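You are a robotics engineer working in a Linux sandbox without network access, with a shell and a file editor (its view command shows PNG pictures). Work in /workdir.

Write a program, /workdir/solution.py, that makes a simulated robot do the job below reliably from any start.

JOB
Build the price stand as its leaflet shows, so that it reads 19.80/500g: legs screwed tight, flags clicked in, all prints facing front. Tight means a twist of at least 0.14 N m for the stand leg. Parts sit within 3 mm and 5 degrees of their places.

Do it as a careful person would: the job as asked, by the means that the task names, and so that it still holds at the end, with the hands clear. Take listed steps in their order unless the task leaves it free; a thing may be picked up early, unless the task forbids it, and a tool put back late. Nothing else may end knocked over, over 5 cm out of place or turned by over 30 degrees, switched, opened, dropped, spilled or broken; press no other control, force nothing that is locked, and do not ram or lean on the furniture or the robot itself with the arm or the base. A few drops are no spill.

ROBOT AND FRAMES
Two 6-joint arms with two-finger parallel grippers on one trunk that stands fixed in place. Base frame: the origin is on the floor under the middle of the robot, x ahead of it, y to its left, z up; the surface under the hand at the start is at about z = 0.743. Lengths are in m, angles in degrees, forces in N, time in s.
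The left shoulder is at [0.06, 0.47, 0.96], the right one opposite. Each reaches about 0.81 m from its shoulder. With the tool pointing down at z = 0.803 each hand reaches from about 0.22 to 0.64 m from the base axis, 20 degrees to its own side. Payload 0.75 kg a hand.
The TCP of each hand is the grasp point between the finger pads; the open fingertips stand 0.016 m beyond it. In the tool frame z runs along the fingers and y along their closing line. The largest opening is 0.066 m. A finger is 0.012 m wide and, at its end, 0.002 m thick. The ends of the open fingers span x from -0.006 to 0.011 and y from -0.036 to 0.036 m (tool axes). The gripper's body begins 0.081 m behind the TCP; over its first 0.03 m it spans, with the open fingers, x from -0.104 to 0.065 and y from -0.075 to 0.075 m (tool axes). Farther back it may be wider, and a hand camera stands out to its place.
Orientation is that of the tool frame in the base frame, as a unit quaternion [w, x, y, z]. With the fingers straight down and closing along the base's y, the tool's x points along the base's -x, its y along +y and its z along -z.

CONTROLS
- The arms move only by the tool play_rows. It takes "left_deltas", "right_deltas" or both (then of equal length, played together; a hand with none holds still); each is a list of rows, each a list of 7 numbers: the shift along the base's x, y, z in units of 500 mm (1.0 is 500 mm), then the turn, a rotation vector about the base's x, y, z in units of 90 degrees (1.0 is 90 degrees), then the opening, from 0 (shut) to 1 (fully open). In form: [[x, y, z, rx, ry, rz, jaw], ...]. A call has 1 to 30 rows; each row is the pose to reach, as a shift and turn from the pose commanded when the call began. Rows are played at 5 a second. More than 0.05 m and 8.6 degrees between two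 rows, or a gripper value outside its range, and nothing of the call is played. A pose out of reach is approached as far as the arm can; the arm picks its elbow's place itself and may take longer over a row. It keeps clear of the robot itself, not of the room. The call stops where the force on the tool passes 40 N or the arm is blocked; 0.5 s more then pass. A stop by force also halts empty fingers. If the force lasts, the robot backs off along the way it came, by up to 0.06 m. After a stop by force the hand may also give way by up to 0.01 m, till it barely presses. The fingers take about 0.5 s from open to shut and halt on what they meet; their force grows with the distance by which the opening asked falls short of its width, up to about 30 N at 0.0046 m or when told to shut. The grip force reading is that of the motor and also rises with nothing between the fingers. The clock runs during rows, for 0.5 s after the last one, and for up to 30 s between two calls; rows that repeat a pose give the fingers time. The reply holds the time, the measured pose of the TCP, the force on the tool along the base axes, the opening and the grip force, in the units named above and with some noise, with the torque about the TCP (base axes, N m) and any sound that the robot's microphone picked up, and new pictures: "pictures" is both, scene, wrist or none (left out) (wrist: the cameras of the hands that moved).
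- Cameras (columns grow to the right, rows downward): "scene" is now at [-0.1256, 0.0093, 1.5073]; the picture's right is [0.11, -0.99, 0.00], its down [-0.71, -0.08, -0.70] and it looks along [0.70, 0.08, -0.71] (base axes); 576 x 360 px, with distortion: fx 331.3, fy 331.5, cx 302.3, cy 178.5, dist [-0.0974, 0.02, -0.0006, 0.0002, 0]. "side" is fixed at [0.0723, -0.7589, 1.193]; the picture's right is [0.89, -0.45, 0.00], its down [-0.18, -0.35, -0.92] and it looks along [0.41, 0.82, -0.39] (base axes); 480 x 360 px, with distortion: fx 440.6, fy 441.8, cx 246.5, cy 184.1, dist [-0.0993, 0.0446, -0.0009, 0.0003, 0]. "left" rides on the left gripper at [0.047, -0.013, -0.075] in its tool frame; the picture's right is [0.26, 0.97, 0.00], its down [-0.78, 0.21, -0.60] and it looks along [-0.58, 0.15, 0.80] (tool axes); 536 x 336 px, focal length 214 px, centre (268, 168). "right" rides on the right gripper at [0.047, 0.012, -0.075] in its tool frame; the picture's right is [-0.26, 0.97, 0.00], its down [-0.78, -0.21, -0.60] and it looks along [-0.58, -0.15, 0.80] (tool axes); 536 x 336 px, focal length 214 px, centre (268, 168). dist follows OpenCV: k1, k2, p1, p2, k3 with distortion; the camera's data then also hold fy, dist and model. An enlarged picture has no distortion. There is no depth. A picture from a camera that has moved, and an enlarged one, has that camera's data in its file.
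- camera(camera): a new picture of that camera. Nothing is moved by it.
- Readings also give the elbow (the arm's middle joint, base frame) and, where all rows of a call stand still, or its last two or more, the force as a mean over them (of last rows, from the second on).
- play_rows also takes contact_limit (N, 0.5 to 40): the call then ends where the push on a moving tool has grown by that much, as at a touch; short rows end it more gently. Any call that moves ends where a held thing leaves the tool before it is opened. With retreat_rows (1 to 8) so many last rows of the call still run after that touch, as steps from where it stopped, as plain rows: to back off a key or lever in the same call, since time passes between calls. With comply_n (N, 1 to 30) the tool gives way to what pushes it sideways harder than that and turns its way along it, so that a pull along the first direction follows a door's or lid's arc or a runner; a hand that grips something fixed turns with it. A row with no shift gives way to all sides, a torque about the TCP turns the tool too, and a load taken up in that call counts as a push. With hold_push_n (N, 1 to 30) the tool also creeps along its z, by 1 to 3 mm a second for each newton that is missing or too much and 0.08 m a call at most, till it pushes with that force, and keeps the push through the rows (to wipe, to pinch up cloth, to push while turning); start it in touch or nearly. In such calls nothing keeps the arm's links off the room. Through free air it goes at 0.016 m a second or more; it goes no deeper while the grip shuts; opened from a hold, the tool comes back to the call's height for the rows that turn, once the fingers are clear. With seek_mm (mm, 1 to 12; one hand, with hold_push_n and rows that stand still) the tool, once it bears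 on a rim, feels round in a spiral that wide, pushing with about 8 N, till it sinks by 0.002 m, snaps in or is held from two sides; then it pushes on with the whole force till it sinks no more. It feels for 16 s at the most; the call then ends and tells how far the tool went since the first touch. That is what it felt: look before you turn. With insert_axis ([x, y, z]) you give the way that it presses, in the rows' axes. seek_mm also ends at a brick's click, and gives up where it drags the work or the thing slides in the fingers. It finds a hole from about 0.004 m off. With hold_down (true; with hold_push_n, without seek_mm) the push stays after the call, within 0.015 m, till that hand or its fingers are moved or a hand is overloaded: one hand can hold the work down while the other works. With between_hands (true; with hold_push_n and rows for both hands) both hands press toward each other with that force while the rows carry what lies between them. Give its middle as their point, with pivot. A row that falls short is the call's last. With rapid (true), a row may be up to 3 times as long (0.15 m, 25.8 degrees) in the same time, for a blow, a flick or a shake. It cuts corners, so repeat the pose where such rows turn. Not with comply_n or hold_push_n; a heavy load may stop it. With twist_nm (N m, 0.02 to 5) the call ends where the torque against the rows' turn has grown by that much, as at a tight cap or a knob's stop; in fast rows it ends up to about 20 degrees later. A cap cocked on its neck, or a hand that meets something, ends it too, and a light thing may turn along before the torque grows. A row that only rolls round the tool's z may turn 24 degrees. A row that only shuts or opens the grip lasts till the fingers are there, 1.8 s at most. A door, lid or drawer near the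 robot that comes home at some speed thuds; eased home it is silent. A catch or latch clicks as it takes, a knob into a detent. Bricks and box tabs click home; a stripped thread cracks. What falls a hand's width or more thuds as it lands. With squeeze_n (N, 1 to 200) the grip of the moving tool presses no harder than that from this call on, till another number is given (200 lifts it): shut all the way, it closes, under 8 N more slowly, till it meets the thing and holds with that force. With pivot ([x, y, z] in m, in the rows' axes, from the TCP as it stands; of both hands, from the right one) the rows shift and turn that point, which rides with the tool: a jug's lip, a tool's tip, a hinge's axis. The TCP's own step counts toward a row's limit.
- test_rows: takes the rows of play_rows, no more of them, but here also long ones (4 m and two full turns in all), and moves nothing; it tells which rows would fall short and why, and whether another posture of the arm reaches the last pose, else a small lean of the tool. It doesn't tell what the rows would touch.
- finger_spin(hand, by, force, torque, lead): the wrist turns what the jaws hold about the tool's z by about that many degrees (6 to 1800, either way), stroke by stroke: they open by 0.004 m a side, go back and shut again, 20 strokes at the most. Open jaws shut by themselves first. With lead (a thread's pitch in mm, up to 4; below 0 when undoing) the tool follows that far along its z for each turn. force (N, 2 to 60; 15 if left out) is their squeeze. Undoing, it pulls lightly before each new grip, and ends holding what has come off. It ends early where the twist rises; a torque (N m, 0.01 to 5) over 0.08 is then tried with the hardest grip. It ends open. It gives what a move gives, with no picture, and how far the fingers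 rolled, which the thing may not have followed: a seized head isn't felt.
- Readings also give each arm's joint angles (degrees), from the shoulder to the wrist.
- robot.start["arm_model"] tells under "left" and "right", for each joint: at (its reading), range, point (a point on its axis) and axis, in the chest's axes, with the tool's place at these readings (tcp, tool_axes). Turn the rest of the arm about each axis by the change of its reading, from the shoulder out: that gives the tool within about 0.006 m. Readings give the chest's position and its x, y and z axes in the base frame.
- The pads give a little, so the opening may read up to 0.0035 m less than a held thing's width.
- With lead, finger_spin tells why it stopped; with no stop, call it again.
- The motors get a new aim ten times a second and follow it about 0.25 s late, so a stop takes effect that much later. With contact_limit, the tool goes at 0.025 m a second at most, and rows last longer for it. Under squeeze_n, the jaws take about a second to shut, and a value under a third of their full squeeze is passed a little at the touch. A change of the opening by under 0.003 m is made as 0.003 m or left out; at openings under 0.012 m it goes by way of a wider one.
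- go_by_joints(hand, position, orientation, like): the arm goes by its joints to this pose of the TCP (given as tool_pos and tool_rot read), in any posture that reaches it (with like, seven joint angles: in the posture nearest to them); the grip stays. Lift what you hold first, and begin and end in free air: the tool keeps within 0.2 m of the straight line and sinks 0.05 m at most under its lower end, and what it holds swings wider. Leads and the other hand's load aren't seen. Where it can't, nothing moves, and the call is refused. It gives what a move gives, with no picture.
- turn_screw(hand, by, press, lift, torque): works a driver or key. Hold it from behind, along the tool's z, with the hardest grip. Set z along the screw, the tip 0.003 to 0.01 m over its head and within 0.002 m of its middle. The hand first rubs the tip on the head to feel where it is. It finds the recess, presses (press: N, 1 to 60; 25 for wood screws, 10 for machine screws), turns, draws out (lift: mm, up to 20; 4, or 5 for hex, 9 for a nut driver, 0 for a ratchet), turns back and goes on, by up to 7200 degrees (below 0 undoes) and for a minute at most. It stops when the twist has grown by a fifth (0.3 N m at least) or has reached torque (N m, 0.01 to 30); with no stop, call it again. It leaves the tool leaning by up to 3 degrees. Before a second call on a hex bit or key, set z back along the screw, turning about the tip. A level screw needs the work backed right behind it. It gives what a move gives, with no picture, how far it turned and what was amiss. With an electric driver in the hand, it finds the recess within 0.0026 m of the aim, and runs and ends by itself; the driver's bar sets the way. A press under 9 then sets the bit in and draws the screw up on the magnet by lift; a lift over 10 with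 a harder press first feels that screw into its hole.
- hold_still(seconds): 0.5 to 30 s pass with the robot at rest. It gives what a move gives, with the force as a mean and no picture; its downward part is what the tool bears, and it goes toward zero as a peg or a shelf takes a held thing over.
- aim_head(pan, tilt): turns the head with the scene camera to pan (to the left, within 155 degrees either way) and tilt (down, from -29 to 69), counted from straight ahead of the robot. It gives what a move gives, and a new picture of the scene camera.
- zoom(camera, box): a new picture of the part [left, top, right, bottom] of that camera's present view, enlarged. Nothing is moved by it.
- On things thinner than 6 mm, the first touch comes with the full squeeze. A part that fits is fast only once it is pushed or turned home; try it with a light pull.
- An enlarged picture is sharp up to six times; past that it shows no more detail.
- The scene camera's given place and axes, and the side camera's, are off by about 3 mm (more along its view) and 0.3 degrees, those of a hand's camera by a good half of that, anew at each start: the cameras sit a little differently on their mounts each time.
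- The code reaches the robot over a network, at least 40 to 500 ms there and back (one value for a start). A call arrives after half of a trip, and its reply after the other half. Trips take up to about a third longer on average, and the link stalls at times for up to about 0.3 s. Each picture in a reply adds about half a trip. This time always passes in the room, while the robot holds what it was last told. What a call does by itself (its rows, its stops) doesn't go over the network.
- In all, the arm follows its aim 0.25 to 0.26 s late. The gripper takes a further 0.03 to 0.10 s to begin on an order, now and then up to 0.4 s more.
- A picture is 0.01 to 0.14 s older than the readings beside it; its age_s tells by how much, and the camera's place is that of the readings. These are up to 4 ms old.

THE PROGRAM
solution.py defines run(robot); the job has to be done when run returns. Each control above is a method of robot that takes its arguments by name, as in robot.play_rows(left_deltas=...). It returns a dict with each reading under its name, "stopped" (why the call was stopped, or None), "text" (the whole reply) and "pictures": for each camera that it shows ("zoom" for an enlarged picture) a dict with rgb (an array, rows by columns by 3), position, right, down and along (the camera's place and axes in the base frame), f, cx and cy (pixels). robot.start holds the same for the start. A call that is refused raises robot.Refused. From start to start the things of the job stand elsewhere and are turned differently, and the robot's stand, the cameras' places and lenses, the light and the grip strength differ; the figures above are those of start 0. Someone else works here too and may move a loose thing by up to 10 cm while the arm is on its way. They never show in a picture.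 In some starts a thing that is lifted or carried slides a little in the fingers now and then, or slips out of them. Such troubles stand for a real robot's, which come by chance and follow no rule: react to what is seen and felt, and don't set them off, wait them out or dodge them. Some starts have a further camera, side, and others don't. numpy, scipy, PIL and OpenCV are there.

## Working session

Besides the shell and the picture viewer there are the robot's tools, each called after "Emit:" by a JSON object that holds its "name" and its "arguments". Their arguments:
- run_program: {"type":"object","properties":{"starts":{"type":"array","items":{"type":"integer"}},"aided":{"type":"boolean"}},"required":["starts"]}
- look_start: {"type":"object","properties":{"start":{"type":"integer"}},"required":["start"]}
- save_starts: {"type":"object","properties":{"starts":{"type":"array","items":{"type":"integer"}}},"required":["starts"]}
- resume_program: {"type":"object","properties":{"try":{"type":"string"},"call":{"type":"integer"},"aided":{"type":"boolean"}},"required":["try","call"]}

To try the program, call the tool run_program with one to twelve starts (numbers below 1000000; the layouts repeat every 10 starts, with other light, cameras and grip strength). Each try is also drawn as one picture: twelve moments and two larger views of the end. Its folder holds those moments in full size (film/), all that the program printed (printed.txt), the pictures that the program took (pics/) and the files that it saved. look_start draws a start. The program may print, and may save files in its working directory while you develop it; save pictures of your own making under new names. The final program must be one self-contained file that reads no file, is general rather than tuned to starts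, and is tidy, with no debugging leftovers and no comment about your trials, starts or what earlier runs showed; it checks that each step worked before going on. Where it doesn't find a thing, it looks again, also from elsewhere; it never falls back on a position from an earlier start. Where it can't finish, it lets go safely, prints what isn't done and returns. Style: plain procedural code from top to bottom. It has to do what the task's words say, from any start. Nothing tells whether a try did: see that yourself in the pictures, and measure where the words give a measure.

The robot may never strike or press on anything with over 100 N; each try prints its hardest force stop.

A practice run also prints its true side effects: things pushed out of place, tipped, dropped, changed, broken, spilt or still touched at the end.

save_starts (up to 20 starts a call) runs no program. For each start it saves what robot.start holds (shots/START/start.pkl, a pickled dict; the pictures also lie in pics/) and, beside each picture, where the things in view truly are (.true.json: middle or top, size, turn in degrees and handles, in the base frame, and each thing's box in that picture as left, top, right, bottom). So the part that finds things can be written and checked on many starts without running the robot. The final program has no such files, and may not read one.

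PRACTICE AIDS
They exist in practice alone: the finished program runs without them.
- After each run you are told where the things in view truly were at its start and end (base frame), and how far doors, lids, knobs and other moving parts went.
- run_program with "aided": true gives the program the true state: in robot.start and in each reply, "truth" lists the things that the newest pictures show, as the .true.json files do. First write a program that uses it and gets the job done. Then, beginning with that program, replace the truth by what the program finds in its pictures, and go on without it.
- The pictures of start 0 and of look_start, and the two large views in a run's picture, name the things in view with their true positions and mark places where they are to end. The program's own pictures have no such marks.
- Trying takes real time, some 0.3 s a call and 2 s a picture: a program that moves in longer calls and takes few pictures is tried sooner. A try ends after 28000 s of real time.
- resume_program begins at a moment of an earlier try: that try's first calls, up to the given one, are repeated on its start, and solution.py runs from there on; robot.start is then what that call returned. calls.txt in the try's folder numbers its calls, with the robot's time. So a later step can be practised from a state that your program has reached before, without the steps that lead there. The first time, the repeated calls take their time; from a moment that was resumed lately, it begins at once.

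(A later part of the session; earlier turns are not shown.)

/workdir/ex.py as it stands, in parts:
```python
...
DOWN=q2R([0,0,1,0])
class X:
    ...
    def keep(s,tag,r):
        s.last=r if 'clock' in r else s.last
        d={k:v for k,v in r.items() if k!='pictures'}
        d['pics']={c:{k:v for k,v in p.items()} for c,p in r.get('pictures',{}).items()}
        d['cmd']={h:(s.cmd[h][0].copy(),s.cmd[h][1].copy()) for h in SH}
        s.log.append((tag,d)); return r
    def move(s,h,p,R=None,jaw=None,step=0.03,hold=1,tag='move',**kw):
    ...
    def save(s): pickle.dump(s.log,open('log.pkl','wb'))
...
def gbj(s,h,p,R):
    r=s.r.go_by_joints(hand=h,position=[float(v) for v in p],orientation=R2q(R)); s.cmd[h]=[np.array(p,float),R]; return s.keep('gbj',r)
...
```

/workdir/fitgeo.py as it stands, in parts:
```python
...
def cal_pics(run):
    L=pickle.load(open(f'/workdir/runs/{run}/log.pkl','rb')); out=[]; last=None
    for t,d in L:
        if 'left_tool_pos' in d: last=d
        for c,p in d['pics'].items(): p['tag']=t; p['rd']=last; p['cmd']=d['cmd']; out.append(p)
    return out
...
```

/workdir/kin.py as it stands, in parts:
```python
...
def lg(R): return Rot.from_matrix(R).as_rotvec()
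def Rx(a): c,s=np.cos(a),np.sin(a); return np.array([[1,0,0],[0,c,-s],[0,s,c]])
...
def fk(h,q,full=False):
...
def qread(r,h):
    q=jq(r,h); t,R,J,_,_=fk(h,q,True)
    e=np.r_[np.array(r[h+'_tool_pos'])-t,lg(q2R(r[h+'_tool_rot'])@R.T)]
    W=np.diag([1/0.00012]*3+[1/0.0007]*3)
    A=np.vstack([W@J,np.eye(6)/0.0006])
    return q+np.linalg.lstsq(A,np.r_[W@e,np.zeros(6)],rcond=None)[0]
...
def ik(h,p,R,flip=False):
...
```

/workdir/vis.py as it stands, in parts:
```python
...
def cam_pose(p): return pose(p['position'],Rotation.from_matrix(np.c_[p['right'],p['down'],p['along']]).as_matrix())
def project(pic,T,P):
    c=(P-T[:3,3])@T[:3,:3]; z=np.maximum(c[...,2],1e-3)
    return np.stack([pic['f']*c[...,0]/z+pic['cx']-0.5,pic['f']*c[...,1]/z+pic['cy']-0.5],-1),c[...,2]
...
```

View /workdir/start0/pics/000_scene.png

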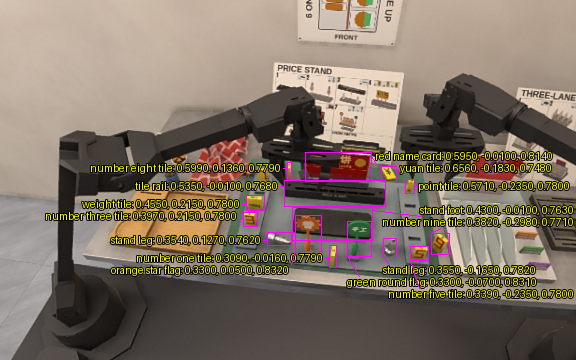

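```bash
cd /workdir && cat fitgeo.py ba.py kcal2.py fric.py mont.py rect.py; ls runs; ls runs/005_start0/pics | head -30; ls runs/004_start0/pics | wc -l
```

```text
from vis import *
import pickle
from rect import pics, save
G0=dict(bx=160,by=260,br=15,bz=8,mat_y=285,mat_x0=-175,mat_x1=225,mat_r=15,
 ry0=195,ry1=255,rx0=-136,rx1=146,rz=10,rr=4,sx=6.5,sy=16.5,
 hx=15,hz=18,hr=4,cx=10,cy=105,cz=18,
 fx=42.5,fy=110,fr=14,fz=10,
 lx=19,ly=150,lz=34,lr=2,px0=-15.5,px1=-4.5,pw=0.7,kx0=8,kx1=13.5,ky=96,oy=136,ox=0,orad=5)
POCK=[(102,30),(68,30),(34,30),(7,16),(-20,30),(-54,30),(-95,44)]
def world(g):
    E=[rim(-g['bx'],g['bx'],-g['by'],g['by'],0,g['br']),rim(g['mat_x0'],g['mat_x1'],-g['mat_y'],g['mat_y'],-g['bz'],g['mat_r'])]
    S=[box(-160,160,-260,260,-8,-0.3)]
    for s in (-1,1):
        y0,y1=sorted((s*g['ry0'],s*g['ry1']))
        E.append(block(g['rx0'],g['rx1'],y0,y1,0,g['rz'],g['rr'])); S.append(box(g['rx0']+1,g['rx1']-1,y0+.5,y1-.5,0,g['rz']-.5))
        for k in range(5):
            if (s,k) in ((1,0),(1,3),(-1,1),(-1,2),(-1,3)):
                x=-116+58*k; E.append(rim(x-g['sx'],x+g['sx'],s*225-g['sy'],s*225+g['sy'],g['rz'],side=0))
        E.append(block(-125-g['hx'],-125+g['hx'],s*60-g['hx'],s*60+g['hx'],0,g['hz'],g['hr'])); S.append(box(-139,-111,s*60-14,s*60+14,0,g['hz']-.5))
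        S.append(box(-133,-117,s*60-8,s*60+8,0,110)); S.append(box(-129,-121,s*60-32,s*60+32,95,160))
    E.append(block(140-g['cx'],140+g['cx'],-g['cy'],g['cy'],0,g['cz'],g['hr'])); S.append(box(131,149,-104,104,0,17)); S.append(box(137,143,-96,96,0,127))
    E.append(block(-25-g['fx'],-25+g['fx'],-g['fy'],g['fy'],0,g['fz'],g['fr'])); S.append(box(-25-42,-25+42,-100,100,0,g['fz']-.5)); S.append(box(-25-32,-25+32,-109,109,0,g['fz']-.5))
    E.append(block(80-g['lx'],80+g['lx'],-g['ly'],g['ly'],0,g['lz'],g['lr'])); S.append(box(61.5,98.5,-149,149,0,33.5))
    for y,w in POCK: E.append(rim(80+g['px0'],80+g['px1'],y-w/2-g['pw'],y+w/2+g['pw'],g['lz'],side=0))
    E.append(rim(80+g['kx0'],80+g['kx1'],-g['ky'],g['ky'],g['lz'],side=0))
    for s in (-1,1): E.append(arc((80+g['ox'],s*g['oy'],g['lz']),g['orad'],0,2*np.pi,1,0))
    return E,S
TB=pose([0.455,-0.01,0.751])
TILES=[(0.309,-0.016,0.779,177),(0.382,-0.298,0.771,-136),(0.571,-0.235,0.78,-90),(0.599,0.136,0.779,-174),(0.625,-0.064,0.771,-108),(0.455,0.215,0.78,-90),(0.339,-0.235,0.78,-90),(0.397,0.215,0.78,-90),(0.571,0.215,0.78,-90)]
OCC=[(pose(t[:3],rv([0,0,t[3]*D])),box(-17 if t[0]!=0.455 else -24,17 if t[0]!=0.455 else 24,-6.5,6.5,-28,29)) for t in TILES]+[(pose([0.355,-0.165,0.751]),box(-14,14,-14,14,0,64))]
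def finger(s,w=33):
    return hull([(x,s*(w+y),z) for x,y,z in [(-7,-1,17),(12,-1,17),(-7,4,17),(12,4,17),(-24,-1,-45),(26,-1,-45),(-24,34,-45),(26,34,-45),(-24,-1,-85),(26,-1,-85),(-24,34,-85),(26,34,-85)]])
def visible(pic,Tc,E,S,Tt=None,gap=4):
    P=apply(TB,E[:,:3]); v=Tc[:3,3]-P
    uv,z=project(pic,Tc,P); H,W=pic['rgb'].shape[:2]
    ok=(z>0.02)&(uv[:,0]>4)&(uv[:,0]<W-5)&(uv[:,1]>4)&(uv[:,1]<H-5)&(np.maximum((unit(v)*E[:,6:9]).sum(1),(unit(v)*E[:,9:12]).sum(1))>0.05)
    k=np.flatnonzero(ok); sol=[(TB,s) for s in S]+OCC+([(Tt,finger(1)),(Tt,finger(-1))] if Tt is not None else [])
    k=k[~hidden(P[k],Tc[:3,3],sol,[0]*len(sol))]
    return k
def normals(pic,Tc,P,T):
    uv,_=project(pic,Tc,P); t=unit(project(pic,Tc,P+T*1e-4)[0]-uv); return uv,np.c_[-t[:,1],t[:,0]]
def jac(pic,Tc,P,n):
    c=(P-Tc[:3,3])@Tc[:3,:3]; z=c[:,2]
    g=np.c_[n[:,0]/z,n[:,1]/z,-(n[:,0]*c[:,0]+n[:,1]*c[:,1])/z**2]*pic['f']
    return g@Tc[:3,:3].T
def coarse(pic,Tc,E,k,centre,sd,rng,rounds=7,n=700):
    P=apply(TB,E[k,:3]); T=E[k,3:6]; i=rng.permutation(len(P))[:300]; P,T=P[i],T[i]
    I=np.sqrt(pic['rgb'].astype(np.float32)+4); mu=np.zeros(6); C=np.diag(np.array(sd)**2); H,W=I.shape[:2]
    uv,nr=normals(pic,Tc,P,T)
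    def J(nn): g=jac(pic,Tc,P,nn); return -np.c_[g,np.cross(P-centre,g)]
    Ju,Jv=J(np.tile([1.,0],(len(P),1))),J(np.tile([0,1.],(len(P),1)))
    for it in range(rounds):
        spread=np.sqrt(np.median(np.einsum('ij,jk,ik->i',Ju,C,Ju)+np.einsum('ij,jk,ik->i',Jv,C,Jv))); b=float(np.clip(spread/7,1,4))
        B=cv2.GaussianBlur(I,(0,0),0.9); gx=cv2.Sobel(B,cv2.CV_32F,1,0)/8; gy=cv2.Sobel(B,cv2.CV_32F,0,1)/8
        xx,yy,xy=(gx*gx).sum(2),(gy*gy).sum(2),(gx*gy).sum(2); m=xx+yy+0.15**2
        F=cv2.GaussianBlur(np.dstack([(xx-yy)/m,2*xy/m]),(0,0),b)
        X=rng.multivariate_normal(mu,C,n*(3 if it==0 else 1)); u=(uv[:,0]+X@Ju.T).astype(np.float32); v=(uv[:,1]+X@Jv.T).astype(np.float32)
        f=cv2.remap(F,u,v,cv2.INTER_LINEAR); sc=(f[...,0]*(nr[:,0]**2-nr[:,1]**2)+f[...,1]*2*nr[:,0]*nr[:,1]).mean(1)
        best=X[np.argsort(-sc)[:25]]; w=np.linspace(1,0.1,25)**2; mu=w@best/w.sum(); C=np.cov(best.T)*1.0+C*0.1
    return mu
def fitcam(pic,Tc,E,S,Tt=None,sd=(0.008,)*3+(2*D,)*3):
    rng=np.random.default_rng(0); centre=Tc[:3,3] if Tt is None else Tt[:3,3]; T0=Tc; X=np.eye(4)
    def upd(d,c): return pose(c+d[:3],rv(d[3:]))@pose(-c)
    for f in (1,0.4):
        k=visible(pic,Tc,E,S,None if Tt is None else X@Tt)
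        if len(k)<50: return None
        X=upd(coarse(pic,Tc,E,k,centre,np.array(sd)*f,rng),centre)@X; Tc=X@T0
    for sig in (4,3,2,1.5,1.5,1.2,1.2):
        k=visible(pic,Tc,E,S,None if Tt is None else X@Tt); P=apply(TB,E[k,:3]); uv,n=normals(pic,Tc,P,E[k,3:6])
        r,st=nearest_edge(profiles(pic,uv,n,int(2*sig)+2),sig); g=jac(pic,Tc,P,n); J=-np.c_[g,np.cross(P-centre,g)]
        d=np.zeros(6)
        for _ in range(4):
            w=np.minimum(st,0.4)/0.4/(1+((r-J@d)/(sig*0.5))**2); Hs=(J.T*w)@J+np.diag(1/np.array(sd)**2); d=np.linalg.solve(Hs,(J.T*w)@r)
        X=upd(d,centre)@X; Tc=X@T0
    return dict(Tc=Tc,X=X,k=k,r=r,st=st,n=n,uv=uv,w=w,J=J,g=g,sup=np.mean((np.abs(r)<1.2)&(st>0)),H=Hs)
def draw(pic,f,sc=2):
    im=cv2.resize((255*(pic['rgb']/255.)**0.7).astype(np.uint8),None,fx=sc,fy=sc,interpolation=cv2.INTER_CUBIC)
    for p,r,s in zip(f['uv'],f['r'],f['st']):
        x,y=((p+0.5)*sc).astype(int); im[y-1:y+1,x-1:x+1]=(0,255,0) if abs(r)<1.2 and s>0 else (255,0,0)
    return im
def tool(p,h):
    from kin import q2R
    return pose(p['rd'][h+'_tool_pos'],q2R(p['rd'][h+'_tool_rot']))
def cal_pics(run):
    L=pickle.load(open(f'/workdir/runs/{run}/log.pkl','rb')); out=[]; last=None
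    for t,d in L:
        if 'left_tool_pos' in d: last=d
        for c,p in d['pics'].items(): p['tag']=t; p['rd']=last; p['cmd']=d['cmd']; out.append(p)
    return out
if __name__=='__main__':
    P=cal_pics('005_start0'); E,S=world(G0); E=np.vstack(E); ims=[]
    for p in [p for p in P if p['tag']=='scene'][:2]:
        f=fitcam(p,cam_pose(p),E,S,sd=(0.003,)*3+(0.4*D,)*3); print(f['sup'],apart(f['Tc'],cam_pose(p))/[MM,MM,MM,D,D,D]); ims.append(draw(p,f,1.6)[:530,:850])
    for p in [p for p in P if p['tag']=='cal_right'][:4]:
        Tt=tool(p,'right'); f=fitcam(p,cam_pose(p),E,S,Tt); print(f['sup'],apart(f['X']@Tt,Tt)/[MM,MM,MM,D,D,D]); ims.append(draw(p,f,1.6)[:530,:850])
    save(np.vstack([np.hstack(ims[i:i+2]) for i in (0,2,4)]))
from fitgeo import *
np.set_printoptions(precision=2,suppress=True,linewidth=200)
g=dict(G0); g.update(mat_y=290,mat_x0=-180,mat_x1=230,rx0=-140,rx1=140,rz=12)
FIX=['bx','by','lx','ly','lz','fx','fy','bz','lr']
keys=[k for k in g if k not in FIX]
groups=[]
E,S=world(g); E=np.vstack(E)
for run in ('005_start0','005_start10','005_start20'):
    P=cal_pics(run)
    groups.append(dict(pics=[p for p in P if p['tag']=='scene'],Tt=None,run=run,h='scene'))
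    for h in ('right','left'):
        for a,b in zip([p for p in P if p['tag']=='cal_'+h],[p for p in P if p['tag']=='calz_'+h]):
            groups.append(dict(pics=[a,b],Tt=tool(a,h),run=run,h=h))
P=cal_pics('004_start0'); Z=[p for p in P if p['tag']=='zoom']
groups.append(dict(pics=Z[:9],Tt=None,run='4',h='scene')); groups.append(dict(pics=Z[9:],Tt=None,run='4',h='side'))
for G in groups:
    p=G['pics'][0]; G['T0']=cam_pose(p)
    f=fitcam(p,G['T0'],E,S,G['Tt'],sd=(0.008,)*3+(2*D,)*3 if G['Tt'] is not None else (0.003,)*3+(0.4*D,)*3)
    G['X']=np.eye(4) if f is None else f['X']; G['sup']=0 if f is None else f['sup']
print(np.array([G['sup'] for G in groups]))
groups=[G for G in groups if G['sup']>0.5]
for sig in (5,4,3,3,2,2,1.5,1.5,1.2,1.2):
    E,S=world(g); E=np.vstack(E); dE=[]
    for k in keys:
        g2=dict(g); g2[k]+=1e-5; dE.append((np.vstack(world(g2)[0])[:,:3]-E[:,:3])/1e-5)
    dE=np.array(dE); Hg=np.eye(len(keys))*0.5; bg=np.zeros(len(keys)); sups=[]
    for G in groups:
        Tc=G['X']@G['T0']; Js=[];Jg=[];rs=[];sts=[]; c=np.array([0.45,0,0.8])
        for p in G['pics']:
            k=visible(p,Tc,E,S,None if G['Tt'] is None else G['X']@G['Tt'])
            if p['f']<300: k=k[::2]
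            if len(k)<10: continue
            Pw=apply(TB,E[k,:3]); uv,n=normals(p,Tc,Pw,E[k,3:6]); r,st=nearest_edge(profiles(p,uv,n,int(2*sig)+2),sig); gg=jac(p,Tc,Pw,n)
            Js.append(-np.c_[gg,np.cross(Pw-c,gg)]); Jg.append(np.einsum('knj,nj->nk',dE[:,k],gg)); rs.append(r); sts.append(st*(0.3 if p['f']<300 else 1))
        J,Jq,r,st=np.vstack(Js),np.vstack(Jg),np.concatenate(rs),np.concatenate(sts)
        w=np.minimum(st,0.4)/0.4/(1+(r/(sig*0.6))**2); A=(J.T*w)@J+np.eye(6)*1e3; B=(J.T*w)@Jq; a=(J.T*w)@r
        G['s']=(A,B,a); G['r']=r; G['sup']=np.mean((np.abs(r)<1.2)&(st>0)); sups.append(G['sup'])
        Hg+=(Jq.T*w)@Jq-B.T@np.linalg.solve(A,B); bg+=(Jq.T*w)@r-B.T@np.linalg.solve(A,a)
    dg=np.linalg.solve(Hg,bg)*1.3
    for k,v in zip(keys,dg): g[k]+=v
    for G in groups:
        A,B,a=G['s']; d=np.linalg.solve(A,a-B@dg); G['X']=pose(c+d[:3],rv(d[3:]))@pose(-c)@G['X']
    print(sig,np.mean(sups))
print({k:round(float(v),2) for k,v in g.items()})
out=[dict(run=G['run'],h=G['h'],X=G['X'],Tt=G['Tt'],T0=G['T0'],sup=G['sup'],A=G['s'][0],rd={k:v for k,v in G['pics'][0]['rd'].items() if k not in('pics','text')},cmd=G['pics'][0]['cmd']) for G in groups]
pickle.dump((g,out),open('tmp/ba.pkl','wb'))
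for G in out:
    if G['Tt'] is None: print(G['run'],G['h'],G['sup'],apart(G['X']@G['T0'],G['T0'])/[MM,MM,MM,D,D,D])
from kcal import *
c0=np.array([0.45,0,0.8])
def skew(v): return np.array([[0,-v[2],v[1]],[v[2],0,-v[0]],[-v[1],v[0],0]])
def loads(h,q):
    t,R,J,e,w=kin.fk(h,q,True); sh=kin.SH[h]; ax=J[3:].T; f=-EZ
    pts=[sh,sh,e,w,w,w]; masses=[((sh+e)/2,0.8,1),((e+w)/2,0.75,2),(w+R[:,2]*0.085-R[:,0]*0.008,0.75,5)]
    return np.array([sum(m*9.8*ax[j]@np.cross(p-pts[j],f) for p,m,k in masses if k>=j) for j in range(6)])
def model(h,q,x,G,use):
    tau=G['tau']; qc=G['qc']
    F=[np.ones(6),tau*('flex' in use),np.tanh(tau/0.05)*('play' in use),np.tanh((qc-q-np.array([0,-1,-.6,0,0,0])*D)/0.003)*('dir' in use)]
    qq=q+x[:6]+x[18:24]*F[1]+x[24:30]*F[2]+x[30:36]*F[3]
    t,R,J,_,_=kin.fk(h,q,True); t2,R2,J,_,_=kin.fk(h,qq,True)
    T=pose(t2,R2)@inv(pose(t,R))@G['Tt']
    T=pose(c0+x[12:15],rv(x[15:18]))@pose(-c0)@T
    T=T@pose(x[6:9],rv(x[9:12])); R=T[:3,:3]; Z=np.zeros((3,3)); I=np.eye(3)
    return T,np.hstack([J,np.block([[R,Z],[Z,R]]),np.block([[I,-skew(T[:3,3]-c0)],[Z,I]]),J*F[1],J*F[2],J*F[3]])
for use in ([],['flex'],['flex','play','dir']):
  print(use)
  for run in ('005_start0','005_start10','005_start20'):
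    for h in ('right','left'):
        Gs=[G for G in out if G['run']==run and G['h']==h and G['sup']>0.85]
        Q=np.array([kin.qread(G['rd'],h) for G in Gs])
        sd=np.r_[[3*D]*6,[0.002]*3,[0.3*D]*3,[0.0005]*3,[0.03*D]*3,[0.3*D]*3,[1*D]*3,[0.3*D]*12]
        Ws=[]
        for G,q in zip(Gs,Q):
            G['tau']=loads(h,q); G['qc']=kin.ik(h,*G['cmd'][h])
            p=G['Tt'][:3,3]-c0; M=np.eye(6); M[:3,3:]=-skew(p)
            C=M@np.linalg.inv(G['A'])@M.T*6+np.diag([0.0003]*3+[0.08*D]*3)**2; Ws.append(np.linalg.cholesky(np.linalg.inv(C)).T); G['C']=C
        x=np.zeros(36)
        for it in range(6):
            H=np.diag(1/sd**2); b=-x/sd**2; r=[]; chi=[]
            for q,G,W in zip(Q,Gs,Ws):
                T,J=model(h,q,x,G,use); e=apart(G['X']@G['Tt'],T); r.append(e); J=W@J; e=W@e; chi.append(e@e); w=1/(1+e@e/20) if it>1 else 1
                H+=w*J.T@J; b+=w*J.T@e
            x+=np.linalg.solve(H,b)
        r=np.array(r)
        print(' ',run[4:],h[0],'%.1f res'%np.median(chi),1.48*np.median(np.abs(r),0)/[MM,MM,MM,D,D,D],'off',x[:6]/D,'cam',x[6:9]/MM,x[9:12]/D, *([x[18:24]/D] if 'flex' in use else []),*([x[24:30]/D] if 'play' in use else []),*([x[30:36]/D] if 'dir' in use else []))
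print(np.median([np.sqrt(np.diag(G['C'])) for G in Gs],0)/[MM,MM,MM,D,D,D])
from kin import *
import pickle
np.set_printoptions(precision=3,suppress=True,linewidth=200)
def loads(h,q):
    t,R,J,e,w=fk(h,q,True); sh=SH[h]; ax=J[3:].T; f=np.array([0,0,-1.])
    pts=[sh,sh,e,w,w,w]; masses=[((sh+e)/2,0.8,1),((e+w)/2,0.75,2),(w+R[:,2]*0.085-R[:,0]*0.008,0.75,5)]
    return np.array([sum(m*9.8*ax[j]@np.cross(p-pts[j],f) for p,m,k in masses if k>=j) for j in range(6)])
for run in ('007_start0','007_start7'):
  L=pickle.load(open(f'runs/{run}/log.pkl','rb'))
  for h in ('right','left'):
   for tg in 'fg':
    E=[];T=[];S=[];W=[];Js=[]
    for i,(t,d) in enumerate(L):
        if t==tg+'_'+h:
            q=qread(d,h); qc=ik(h,*d['cmd'][h]); qp=ik(h,*L[i-(1 if tg=='f' else 2)][1]['cmd'][h])
            E.append((qc-q)/D);T.append(loads(h,q));S.append(np.sign(qc-qp)); W.append(d[h+'_wrist_force']+d[h+'_moment']); Js.append(fk(h,q,True)[2])
    E,T,S=map(np.array,(E,T,S)); o=[]
    for j in range(6):
        A=np.c_[T[:,j],S[:,j],S[:,j]*np.abs(T[:,j])]; c=np.linalg.lstsq(A,E[:,j],rcond=1e-6)[0]; o.append('%s %.2f'%(c,np.std(E[:,j]-A@c)))
    print(run[4:],h[0],tg,' | '.join(o))
print(np.c_[T[:,1:5],E][:8])
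import sys
from PIL import Image
def mont(files, out, cols=2, scale=1.0):
    ims=[Image.open(f).convert('RGB') for f in files]
    ims=[i.resize((int(i.width*scale),int(i.height*scale)),Image.LANCZOS) for i in ims]
    w=max(i.width for i in ims); h=max(i.height for i in ims)
    rows=(len(ims)+cols-1)//cols
    M=Image.new('RGB',(w*cols,h*rows))
    for k,i in enumerate(ims): M.paste(i,((k%cols)*w,(k//cols)*h))
    M.save(out)
if __name__=='__main__':
    mont(sys.argv[4:],sys.argv[1],int(sys.argv[2]),float(sys.argv[3]))
from ex import *
import cv2
def pics(run,tag=None):
    L=pickle.load(open(f'/workdir/runs/{run}/log.pkl','rb')); out=[]
    for t,d in L:
        for c,p in d['pics'].items():
            if tag is None or t==tag: p['tag']=t; p['cam']=c; p['rd']=d; out.append(p)
    return out
def rect(ps,o,u,v,ur,vr,res,grid=10):
    us=np.arange(ur[0],ur[1],res); vs=np.arange(vr[0],vr[1],res)
    U,V=np.meshgrid(us,vs); P=np.array(o)+(U.reshape(-1,1)*np.array(u)+V.reshape(-1,1)*np.array(v))/1000
    out=np.zeros(U.shape+(3,),np.uint8)
    for c in ps:
        uv=proj(c,P).reshape(U.shape+(2,)).astype(np.float32); H,W=c['rgb'].shape[:2]
        m=(uv[...,0]>1)&(uv[...,0]<W-2)&(uv[...,1]>1)&(uv[...,1]<H-2)
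        im=cv2.remap(c['rgb'],uv[...,0]-0.5,uv[...,1]-0.5,cv2.INTER_CUBIC); out[m]=im[m]
    out=(255*(out/255.)**0.6).astype(np.uint8)
    for a in range(int(np.ceil(ur[0]/grid))*grid,int(ur[1]),grid):
        i=int(round((a-ur[0])/res)); out[::3,i]=(0,90,255)
        if a%(2*grid)==0: cv2.putText(out,str(a),(i+1,10),0,0.35,(0,0,255))
    for a in range(int(np.ceil(vr[0]/grid))*grid,int(vr[1]),grid):
        i=int(round((a-vr[0])/res)); out[i,::3]=(0,90,255)
        if a%(2*grid)==0: cv2.putText(out,str(a),(1,i-1),0,0.35,(0,0,255))
    return out
def save(im,f='/workdir/tmp/a.png'): cv2.imwrite(f,im[...,::-1])
002_start0
003_start0
004_start0
005_start0
005_start10
005_start20
006_start0
007_start0
007_start7
000_left.json
000_left.png
000_right.json
000_right.png
000_scene.json
000_scene.png
000_side.json
000_side.png
003_scene.json
003_scene.png
004_zoom.json
004_zoom.png
005_zoom.json
005_zoom.png
006_zoom.json
006_zoom.png
007_zoom.json
007_zoom.png
009_right.json
009_right.png
011_zoom.json
011_zoom.png
013_right.json
013_right.png
014_zoom.json
014_zoom.png
017_right.json
017_right.png
018_zoom.json
018_zoom.png
64
```

```bash
cd /workdir && ls shots/0 shots/0/pics; python3 -c "
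import json,glob
for s in range(10):
    t=json.load(open(glob.glob(f'shots/{s}/pics/*scene.true.json')[0]))
    if s==0: print(json.dumps(t)[:1500])
"
```

```text
shots/0:
pics
start.pkl

shots/0/pics:
000_left.json
000_left.png
000_left.true.json
000_right.json
000_right.png
000_right.true.json
000_scene.json
000_scene.png
000_scene.true.json
000_side.json
000_side.png
000_side.true.json
{"time_s": 0.0, "things": [{"name": "tile rail", "centre": [0.535, -0.01, 0.768], "size": [0.3, 0.038, 0.034], "yaw": -90.0, "tilt": 0, "foot_top_z": [0.751, 0.785], "box": [284, 180, 385, 206]}, {"name": "yuan tile", "centre": [0.656, -0.183, 0.748], "size": [0.03, 0.01, 0.056], "yaw": -71.0, "tilt": 90, "foot_top_z": [0.743, 0.753], "box": [381, 166, 396, 181]}, {"name": "number one tile", "centre": [0.309, -0.016, 0.779], "size": [0.03, 0.01, 0.056], "yaw": 177.0, "tilt": 0, "foot_top_z": [0.751, 0.807], "box": [329, 245, 336, 267]}, {"name": "number nine tile", "centre": [0.382, -0.298, 0.771], "size": [0.03, 0.01, 0.056], "yaw": -136.0, "tilt": 0, "foot_top_z": [0.743, 0.799], "box": [431, 233, 449, 254]}, {"name": "point tile", "centre": [0.571, -0.235, 0.78], "size": [0.016, 0.01, 0.056], "yaw": -90.0, "tilt": 0, "foot_top_z": [0.752, 0.808], "box": [405, 179, 414, 193]}, {"name": "number eight tile", "centre": [0.599, 0.136, 0.779], "size": [0.03, 0.01, 0.056], "yaw": -174.0, "tilt": 0, "foot_top_z": [0.751, 0.807], "box": [287, 162, 291, 180]}, {"name": "number zero tile", "centre": [0.625, -0.064, 0.771], "size": [0.03, 0.01, 0.056], "yaw": -108.0, "tilt": 0, "foot_top_z": [0.743, 0.799]}, {"name": "weight tile", "centre": [0.455, 0.215, 0.78], "size": [0.044, 0.01, 0.056], "yaw": -90.0, "tilt": 0, "foot_top_z": [0.752, 0.808], "box": [246, 195, 264, 210]}, {"name": "red name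 card", "centre": [0.595, -0.01, 0.814], "size": [0.19, 0.005, 0.125], "yaw": -90.0, "tilt":
```

```bash
cd /workdir && python3 -c "
import json,glob
for s in range(10):
    seen={}
    for f in glob.glob(f'shots/{s}/pics/*.true.json'):
        for t in json.load(open(f))['things']: seen[t['name']]=t
    fl=seen['red name card']['centre']; bx,by=fl[0]-0.14,fl[1]
    print('L',s,'board',round(bx,3),by)
    for n in ['yuan tile','number one tile','number nine tile','number eight tile','number zero tile']:
        t=seen.get(n)
        if t: print('   ',n[:12].ljust(12),[round((t['centre'][0]-bx)*1000),round((t['centre'][1]-by)*1000),round((t['centre'][2]-.751)*1000)],t['yaw'],t['tilt'])
    legs={}
    for f in glob.glob(f'shots/{s}/pics/*.true.json'):
        for t in json.load(open(f))['things']:
            if t['name']=='stand leg': legs[tuple(t['centre'])]=t
    for t in legs.values(): print('    leg',[round((t['centre'][0]-bx)*1000),round((t['centre'][1]-by)*1000),round((t['centre'][2]-.751)*1000)],t['yaw'],t['tilt'])
    if s==0: print([ (n,t['centre'],t['size']) for n,t in seen.items() if 'tile' not in n])
"; python3 mont.py tmp/a.png 2 1.3 runs/005_start0/pics/004_zoom.png runs/005_start0/pics/005_zoom.png runs/005_start0/pics/006_zoom.png runs/005_start0/pics/007_zoom.png
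```

```text
L 0 board 0.455 -0.01
    yuan tile    [201, -173, -3] -71.0 90
    number one t [-146, -6, 28] 177.0 0
    number nine  [-73, -288, 20] -136.0 0
    number eight [144, 146, 28] -174.0 0
    number zero  [170, -54, 20] -108.0 0
    leg [-101, 137, 11] -173.0 97
    leg [-100, -155, 31] -90.0 0
[('red name card', [0.595, -0.01, 0.814], [0.19, 0.005, 0.125]), ('stand leg', [0.355, -0.165, 0.782], [0.028, 0.028, 0.063]), ('orange star flag', [0.33, 0.05, 0.832], [0.062, 0.014, 0.155]), ('green round flag', [0.33, -0.07, 0.831], [0.056, 0.014, 0.152]), ('stand foot', [0.43, -0.01, 0.763], [0.22, 0.085, 0.024])]
L 1 board 0.455 -0.01
    yuan tile    [-41, -179, 28] 123.0 0
    number one t [204, 222, -3] -84.0 90
    number nine  [72, -178, 28] -118.0 0
    number eight [16, 276, 20] -22.0 0
    number zero  [-147, -129, 28] -67.0 0
    leg [-96, 133, 11] -84.0 97
    leg [-86, -147, 11] -70.0 97
L 2 board 0.455 0.04
    yuan tile    [-52, -285, 20] 63.0 0
    number one t [128, 163, 28] -119.0 0
    number nine  [-38, -165, 28] -20.0 0
    number eight [-176, -74, 17] 90.0 0
    number zero  [18, -280, 20] -164.0 0
    leg [-126, 137, 11] -153.0 97
    leg [-111, -167, 11] -84.0 97
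L 3 board 0.455 -0.01
    yuan tile    [74, -310, 13] 161.0 45
    number one t [-95, 288, 20] -127.0 0
    number nine  [-152, -161, 28] 91.0 0
    number eight [-204, 143, -6] 91.0 90
    number zero  [202, -198, -3] -79.0 90
    leg [-100, 155, 31] -90.0 0
    leg [-100, -155, 31] -90.0 0
L 4 board 0.455 0.09
    yuan tile    [-9, -162, 28] 141.0 0
    number one t [31, 155, 28] 69.0 0
    number nine  [148, -315, 10] -165.0 59
    number eight [-84, 280, 20] -50.0 0
    number zero  [-79, -141, 28] -173.0 0
    leg [-100, 155, 31] -90.0 0
    leg [-82, -174, 12] -20.0 98
L 5 board 0.455 -0.11
    yuan tile    [49, -277, 20] -22.0 0
    number one t [123, 131, 28] 71.0 0
    number nine  [-55, -309, 9] 14.0 67
    number eight [-21, 163, 28] -72.0 0
    number zero  [-24, -146, 28] 119.0 0
    leg [-102, 142, 11] 161.0 97
    leg [-100, -155, 31] -90.0 0
L 6 board 0.455 -0.01
    yuan tile    [-144, -174, 28] 46.0 0
    number one t [149, 127, 28] -179.0 0
    number nine  [-127, -107, 28] -4.0 0
    number eight [-157, 266, 20] 52.0 0
    number zero  [176, -319, -6] 5.0 90
    leg [-89, 153, 11] -135.0 97
    leg [-100, -155, 31] -90.0 0
L 7 board 0.505 -0.04
    yuan tile    [-30, -288, 20] 34.0 0
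    number one t [107, 175, 29] 32.0 0
    number nine  [-157, -29, 28] 88.0 0
    number eight [-5, 172, 28] -10.0 0
    number zero  [83, -297, 20] 17.0 0
    leg [-112, 162, 11] 94.0 97
    leg [-100, -155, 32] -90.0 0
L 8 board 0.505 0.09
    yuan tile    [-14, -275, 20] 48.0 0
    number one t [102, 178, 28] 5.0 0
    number nine  [-88, -84, 28] 101.0 0
    number eight [-157, 209, 28] 85.0 0
    number zero  [61, -298, 6] -120.0 81
    leg [-101, 172, 11] -72.0 97
    leg [-100, -155, 31] -90.0 0
L 9 board 0.455 0.09
    yuan tile    [-148, -205, 28] 69.0 0
    number one t [0, 172, 28] 42.0 0
    number nine  [-157, -126, 28] 128.0 0
    number eight [80, 179, 28] 121.0 0
    number zero  [-153, -249, 28] -99.0 0
    leg [-101, 162, 11] -87.0 97
    leg [-77, -166, 13] 22.0 91
```

View /workdir/tmp/a.png

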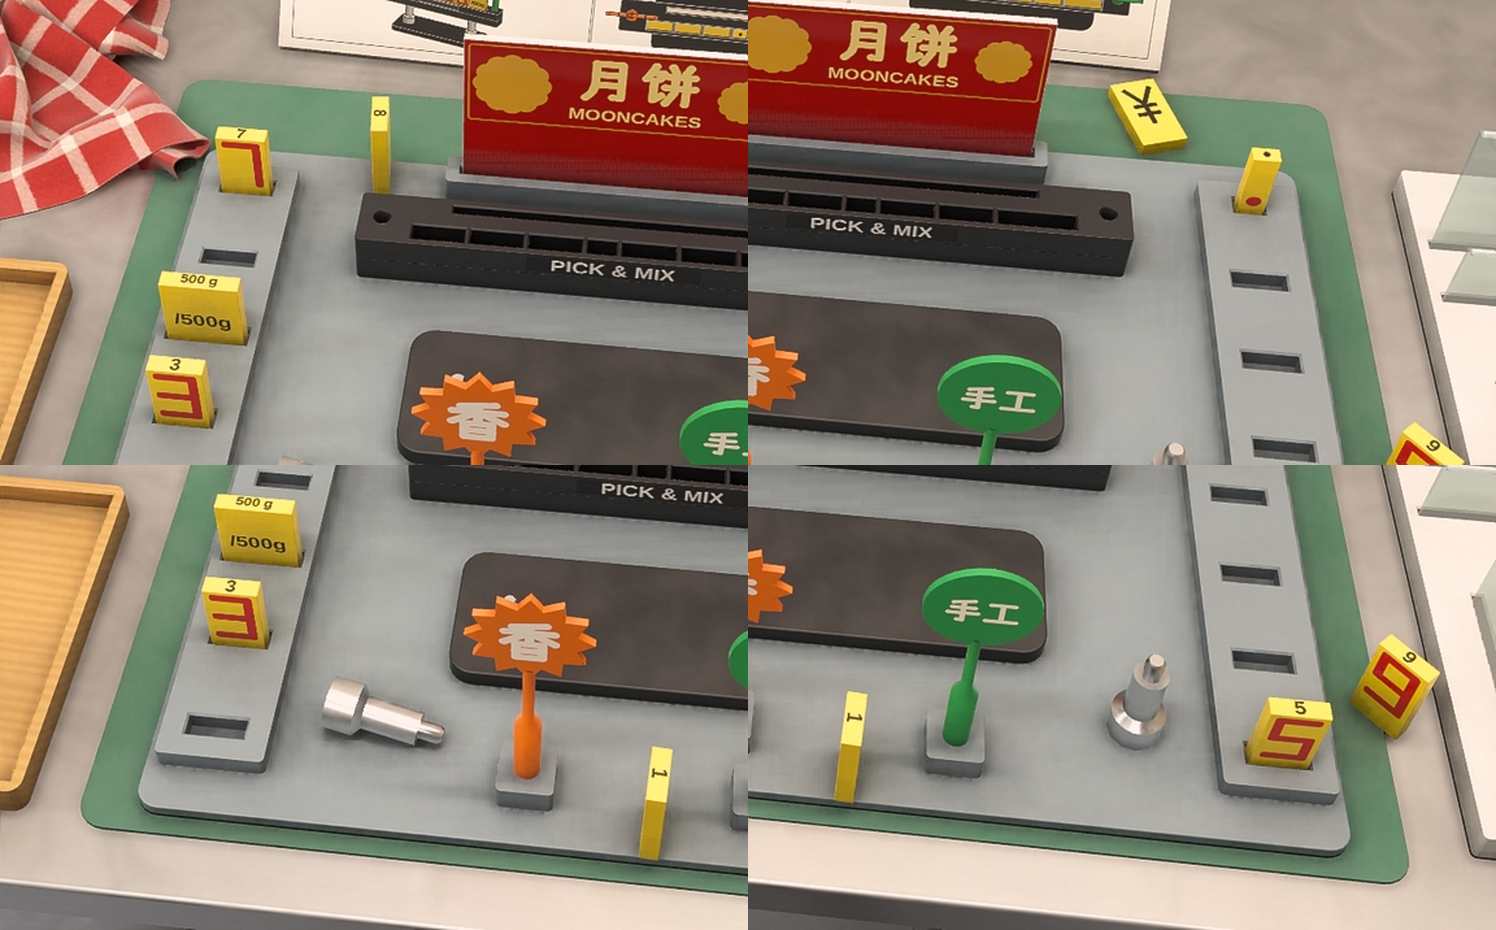

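```bash
cd /workdir && export OMP_NUM_THREADS=1 && cat > tmp/legs.py <<'E'
import sys; sys.path.insert(0,'/workdir')
from fitgeo import *
ims=[]
for run in ('005_start0','005_start10','005_start20'):
  for p in cal_pics(run):
    if not p['tag'].startswith('calz'): continue
    Tc=cam_pose(p)
    for P in ([0.355,-0.165,0.782],[0.354,0.127,0.762]):
        uv,z=project(p,Tc,np.array([P])); u,v=uv[0]; s=p['f']/z[0]*0.055
        if s>50 and s*.7<u<536-s*.7 and s*.7<v<336-s*.7:
            im=cv2.getRectSubPix(p['rgb'],(int(2*s),int(2*s)),(float(u),float(v))); ims.append((s,cv2.resize(im,(300,300),interpolation=cv2.INTER_CUBIC)))
ims.sort(key=lambda a:-a[0]); ims=[i for s,i in ims[:15]]
print(len(ims))
while len(ims)%5: ims.append(ims[0]*0)
save(np.vstack([np.hstack(ims[i:i+5]) for i in range(0,len(ims),5)]))
E
python3 tmp/legs.py
```

```text
15
```

View /workdir/tmp/a.png

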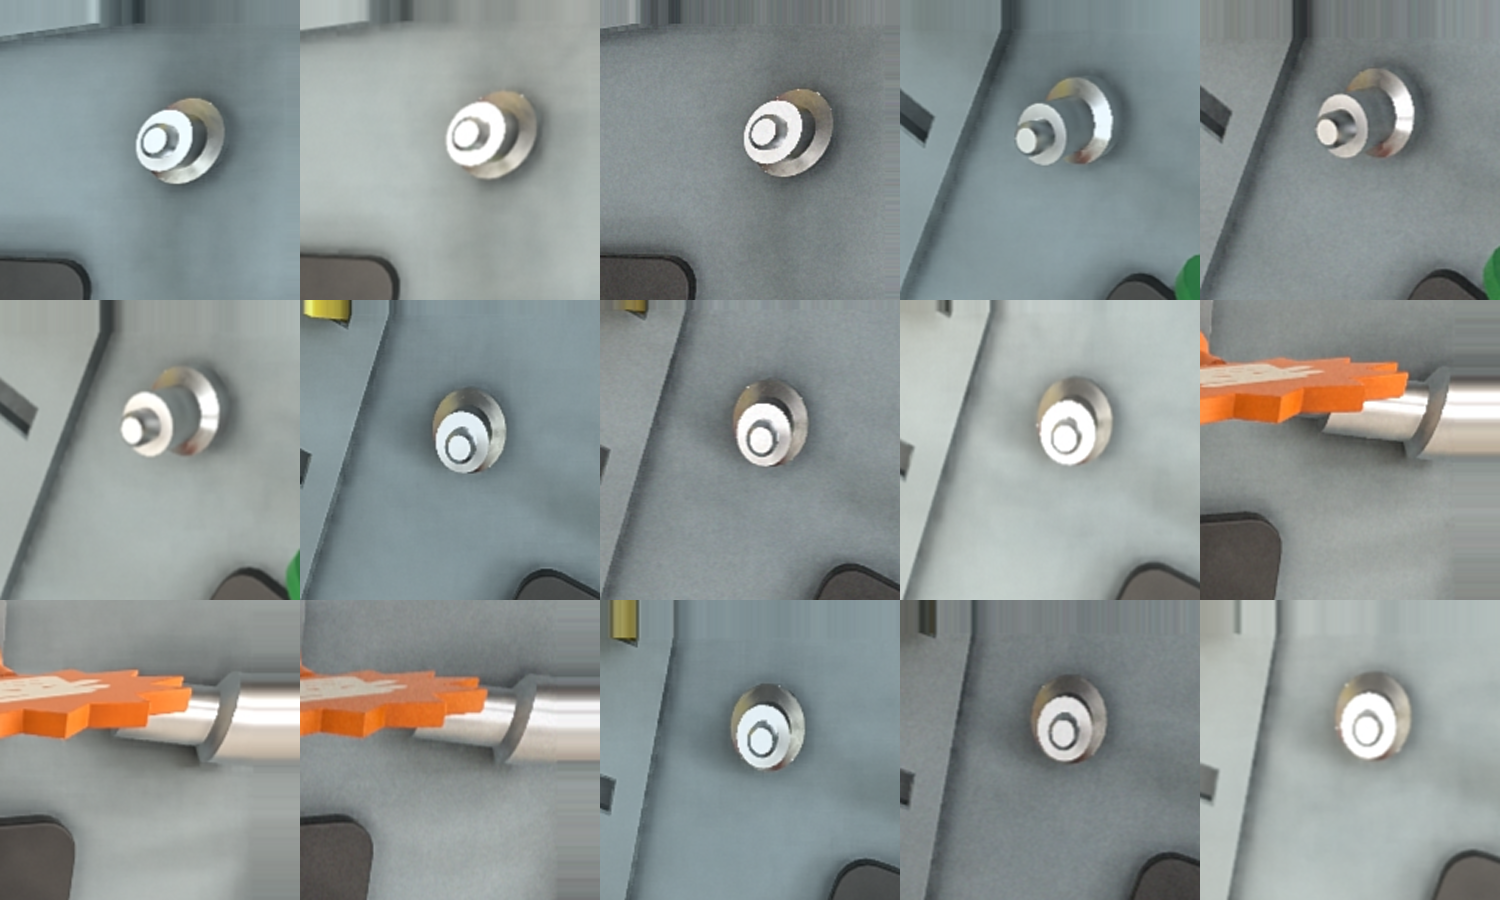

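```bash
cd /workdir && cat > solution.py <<'E'
import sys; sys.path.insert(0,'/workdir')
from ex import *
import time
def run(robot):
    x=X(robot); h='right'; np.set_printoptions(precision=2,suppress=True,linewidth=200)
    R=Rx(20*D)@DOWN
    x.gbj(h,[0.43,-0.2,0.98],R)
    def show(tag,r):
        q=qread(r,h); qc=ik(h,*x.cmd[h]); print(tag,r['clock'],(qc-q)/D,r[h+'_wrist_force'],r[h+'_moment'],'%.1f'%(time.time()-t0))
    t0=time.time()
    for z in (0.93,0.97):
        show('move',x.move(h,[0.43,-0.2,z],step=0.01))
        for s in (0.5,1,2,4,8,16):
            show('hold',x.keep('hold',robot.hold_still(seconds=s)))
    q0=ik(h,*x.cmd[h])
    def rows(qs):
        p0,R0=x.cmd[h]; Ps=[fk(h,q) for q in qs]
        r=robot.play_rows(right_deltas=[[float(v) for v in list((p-p0)/0.5)+list(lg(R@R0.T)/(np.pi/2))+[1]] for p,R in Ps],pictures='none'); x.cmd[h]=list(Ps[-1]); return x.keep('rows',r)
    for j,a in enumerate((0.1,0.25,0.2,0.1,0.1,0.1)):
        o=[]
        for k in list(range(1,9))+list(range(7,-9,-1))+list(range(-7,1)):
            r=rows([q0+np.eye(6)[j]*a*k*D]); o.append((qread(r,h)-q0)[j]/D)
        print(j,np.array(o),'%.1f'%(time.time()-t0),r['clock'])
    x.save()
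E
```

```text
(no output)
```

Emit:
{"name": "run_program", "arguments": {"starts": [0]}}

```text
start 0: the program ran to its end; ended at 277 s after 207 calls; force stops 0; side effects: none; picture: runs/008_start0/film.png
truly, at the start (base frame, m): tile rail middle [0.535, -0.01, 0.768], turned -90.0 degrees; yuan tile middle [0.656, -0.183, 0.748], turned -71.0 degrees; number one tile middle [0.309, -0.016, 0.779], turned 177.0 degrees; number nine tile middle [0.382, -0.298, 0.771], turned -136.0 degrees; point tile middle [0.571, -0.235, 0.78], turned -90.0 degrees; number eight tile middle [0.599, 0.136, 0.779], turned -174.0 degrees; number zero tile middle [0.625, -0.064, 0.771], turned -108.0 degrees; weight tile middle [0.455, 0.215, 0.78], turned -90.0 degrees; red name card middle [0.595, -0.01, 0.814], turned -90.0 degrees; stand leg middle [0.354, 0.127, 0.762], turned -173.0 degrees; stand leg middle [0.355, -0.165, 0.782], turned -90.0 degrees; orange star flag middle [0.33, 0.05, 0.832], turned -90.0 degrees; green round flag middle [0.33, -0.07, 0.831], turned -90.0 degrees; number five tile middle [0.339, -0.235, 0.78], turned -90.0 degrees; number three tile middle [0.397, 0.215, 0.78], turned -90.0 degrees; stand foot middle [0.43, -0.01, 0.763], turned -90.0 degrees
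truly, at the end (base frame, m): tile rail middle [0.535, -0.01, 0.768], turned -90.0 degrees; yuan tile middle [0.656, -0.183, 0.748], turned -71.0 degrees; number one tile middle [0.309, -0.016, 0.779], turned 177.0 degrees; number nine tile middle [0.382, -0.298, 0.771], turned -136.0 degrees; point tile middle [0.571, -0.235, 0.78], turned -90.0 degrees; number eight tile middle [0.599, 0.136, 0.779], turned -174.0 degrees; number zero tile middle [0.625, -0.064, 0.771], turned -108.0 degrees; weight tile middle [0.455, 0.215, 0.78], turned -90.0 degrees; red name card middle [0.595, -0.01, 0.814], turned -90.0 degrees; stand leg middle [0.354, 0.127, 0.762], turned -173.0 degrees; stand leg middle [0.355, -0.165, 0.782], turned -90.0 degrees; orange star flag middle [0.33, 0.05, 0.832], turned -90.0 degrees; green round flag middle [0.33, -0.07, 0.831], turned -90.0 degrees; number five tile middle [0.339, -0.235, 0.78], turned -90.0 degrees; clear divider middle [0.39, -0.36, 0.79], turned 0.0 degrees; clear divider middle [0.39, -0.398, 0.79], turned 0.0 degrees
move 3.3 [-0.01 -0.22 -0.2   0.05 -0.06  0.19] [1.3, 0.8, 3.8] [-0.17, 0.16, 0.1] 1.1
hold 4.6 [-0.02 -0.23 -0.28  0.04  0.02  0.2 ] [1.2, 1.4, 5.3] [-0.14, 0.2, 0.12] 1.7
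hold 6.4 [ 0.   -0.27 -0.31  0.04 -0.    0.21] [0.4, 0.0, 4.4] [-0.21, 0.15, 0.08] 2.6
hold 9.3 [ 0.   -0.31 -0.35 -0.01  0.03  0.17] [0.2, 0.2, 3.2] [-0.13, 0.12, 0.08] 4.2
hold 14.1 [ 0.02 -0.36 -0.47  0.04  0.05  0.19] [-1.0, -1.0, 2.8] [-0.07, 0.11, 0.07] 6.6
hold 22.9 [ 0.02 -0.42 -0.59 -0.03  0.14  0.22] [-0.9, -0.9, 2.0] [-0.02, 0.07, 0.03] 10.8
hold 39.8 [ 0.06 -0.52 -0.63 -0.01  0.11  0.24] [-0.9, -0.4, 0.4] [0.01, -0.03, 0.02] 18.9
move 41.6 [ 0.08 -1.73 -0.78 -0.16  0.05  0.33] [0.7, 0.3, -6.8] [0.19, -0.17, -0.05] 20.2
hold 42.9 [ 0.1  -1.69 -0.74 -0.16  0.03  0.33] [0.8, 0.4, -6.0] [0.15, -0.15, -0.06] 20.9
hold 44.7 [ 0.1  -1.65 -0.68 -0.14  0.03  0.32] [5.7, 2.6, -4.6] [0.12, 0.0, -0.05] 21.8
hold 47.5 [ 0.11 -1.59 -0.65 -0.18  0.01  0.32] [5.8, 2.7, -2.8] [0.06, -0.02, -0.03] 23.2
hold 52.4 [ 0.1  -1.43 -0.61 -0.14 -0.06  0.3 ] [5.5, 2.4, -2.8] [0.02, 0.0, -0.07] 25.7
hold 61.2 [ 0.1  -1.29 -0.55 -0.14 -0.06  0.33] [4.6, 1.7, -2.0] [-0.01, -0.03, -0.01] 29.9
hold 78.0 [ 0.11 -1.   -0.55 -0.1  -0.04  0.36] [3.3, 1.5, -1.5] [0.02, -0.04, 0.0] 37.7
0 [-0.12 -0.08  0.04  0.08  0.23  0.38  0.5   0.55  0.56  0.57  0.56  0.56  0.34  0.34  0.32  0.13  0.08 -0.13 -0.14 -0.31 -0.31 -0.42 -0.53 -0.53 -0.54 -0.53 -0.53 -0.51 -0.48 -0.33 -0.32 -0.2 ] 55.0 111.2
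1 [ 0.87  0.88  0.89  1.32  1.39  1.63  2.06  2.18  2.2   2.19  2.23  2.22  2.17  2.15  1.99  1.77  1.51  1.18  0.81  0.59  0.39  0.07 -0.11 -0.12 -0.19 -0.21 -0.2  -0.24 -0.22 -0.22 -0.1   0.  ] 72.3 144.8
2 [ 0.55  0.57  0.67  0.75  0.79  1.13  1.54  1.85  1.94  1.91  1.72  1.45  1.26  1.26  0.87  0.56  0.5   0.44  0.1  -0.05 -0.51 -0.52 -0.62 -0.83 -0.93 -0.94 -0.87 -0.58 -0.46 -0.29 -0.08  0.15] 88.1 178.2
3 [-0.25 -0.25  0.14  0.24  0.24  0.24  0.24  0.69  0.73  0.63  0.33  0.33  0.33  0.33 -0.16 -0.16 -0.15 -0.15 -0.15 -0.15 -0.16 -0.65 -0.65 -0.65 -0.65 -0.65 -0.65 -0.65 -0.67 -0.29 -0.26 -0.25] 104.5 211.1
4 [ 0.21  0.2   0.2   0.16  0.56  0.55  0.55  0.55  0.56  0.56  0.55  0.58  0.58  0.28  0.28  0.28  0.28 -0.23 -0.23 -0.25 -0.26 -0.26 -0.64 -0.64 -0.64 -0.64 -0.64 -0.64 -0.6  -0.02 -0.01 -0.02] 120.3 244.1
5 [ 0.07  0.03  0.03  0.03  0.6   0.6   0.6   0.6   0.6   0.6   0.6   0.6   0.6   0.24  0.24  0.26  0.3  -0.23 -0.23 -0.23 -0.23 -0.22 -0.22 -0.74 -0.74 -0.74 -0.74 -0.39 -0.39 -0.39 -0.4  -0.01] 137.2 277.3
```

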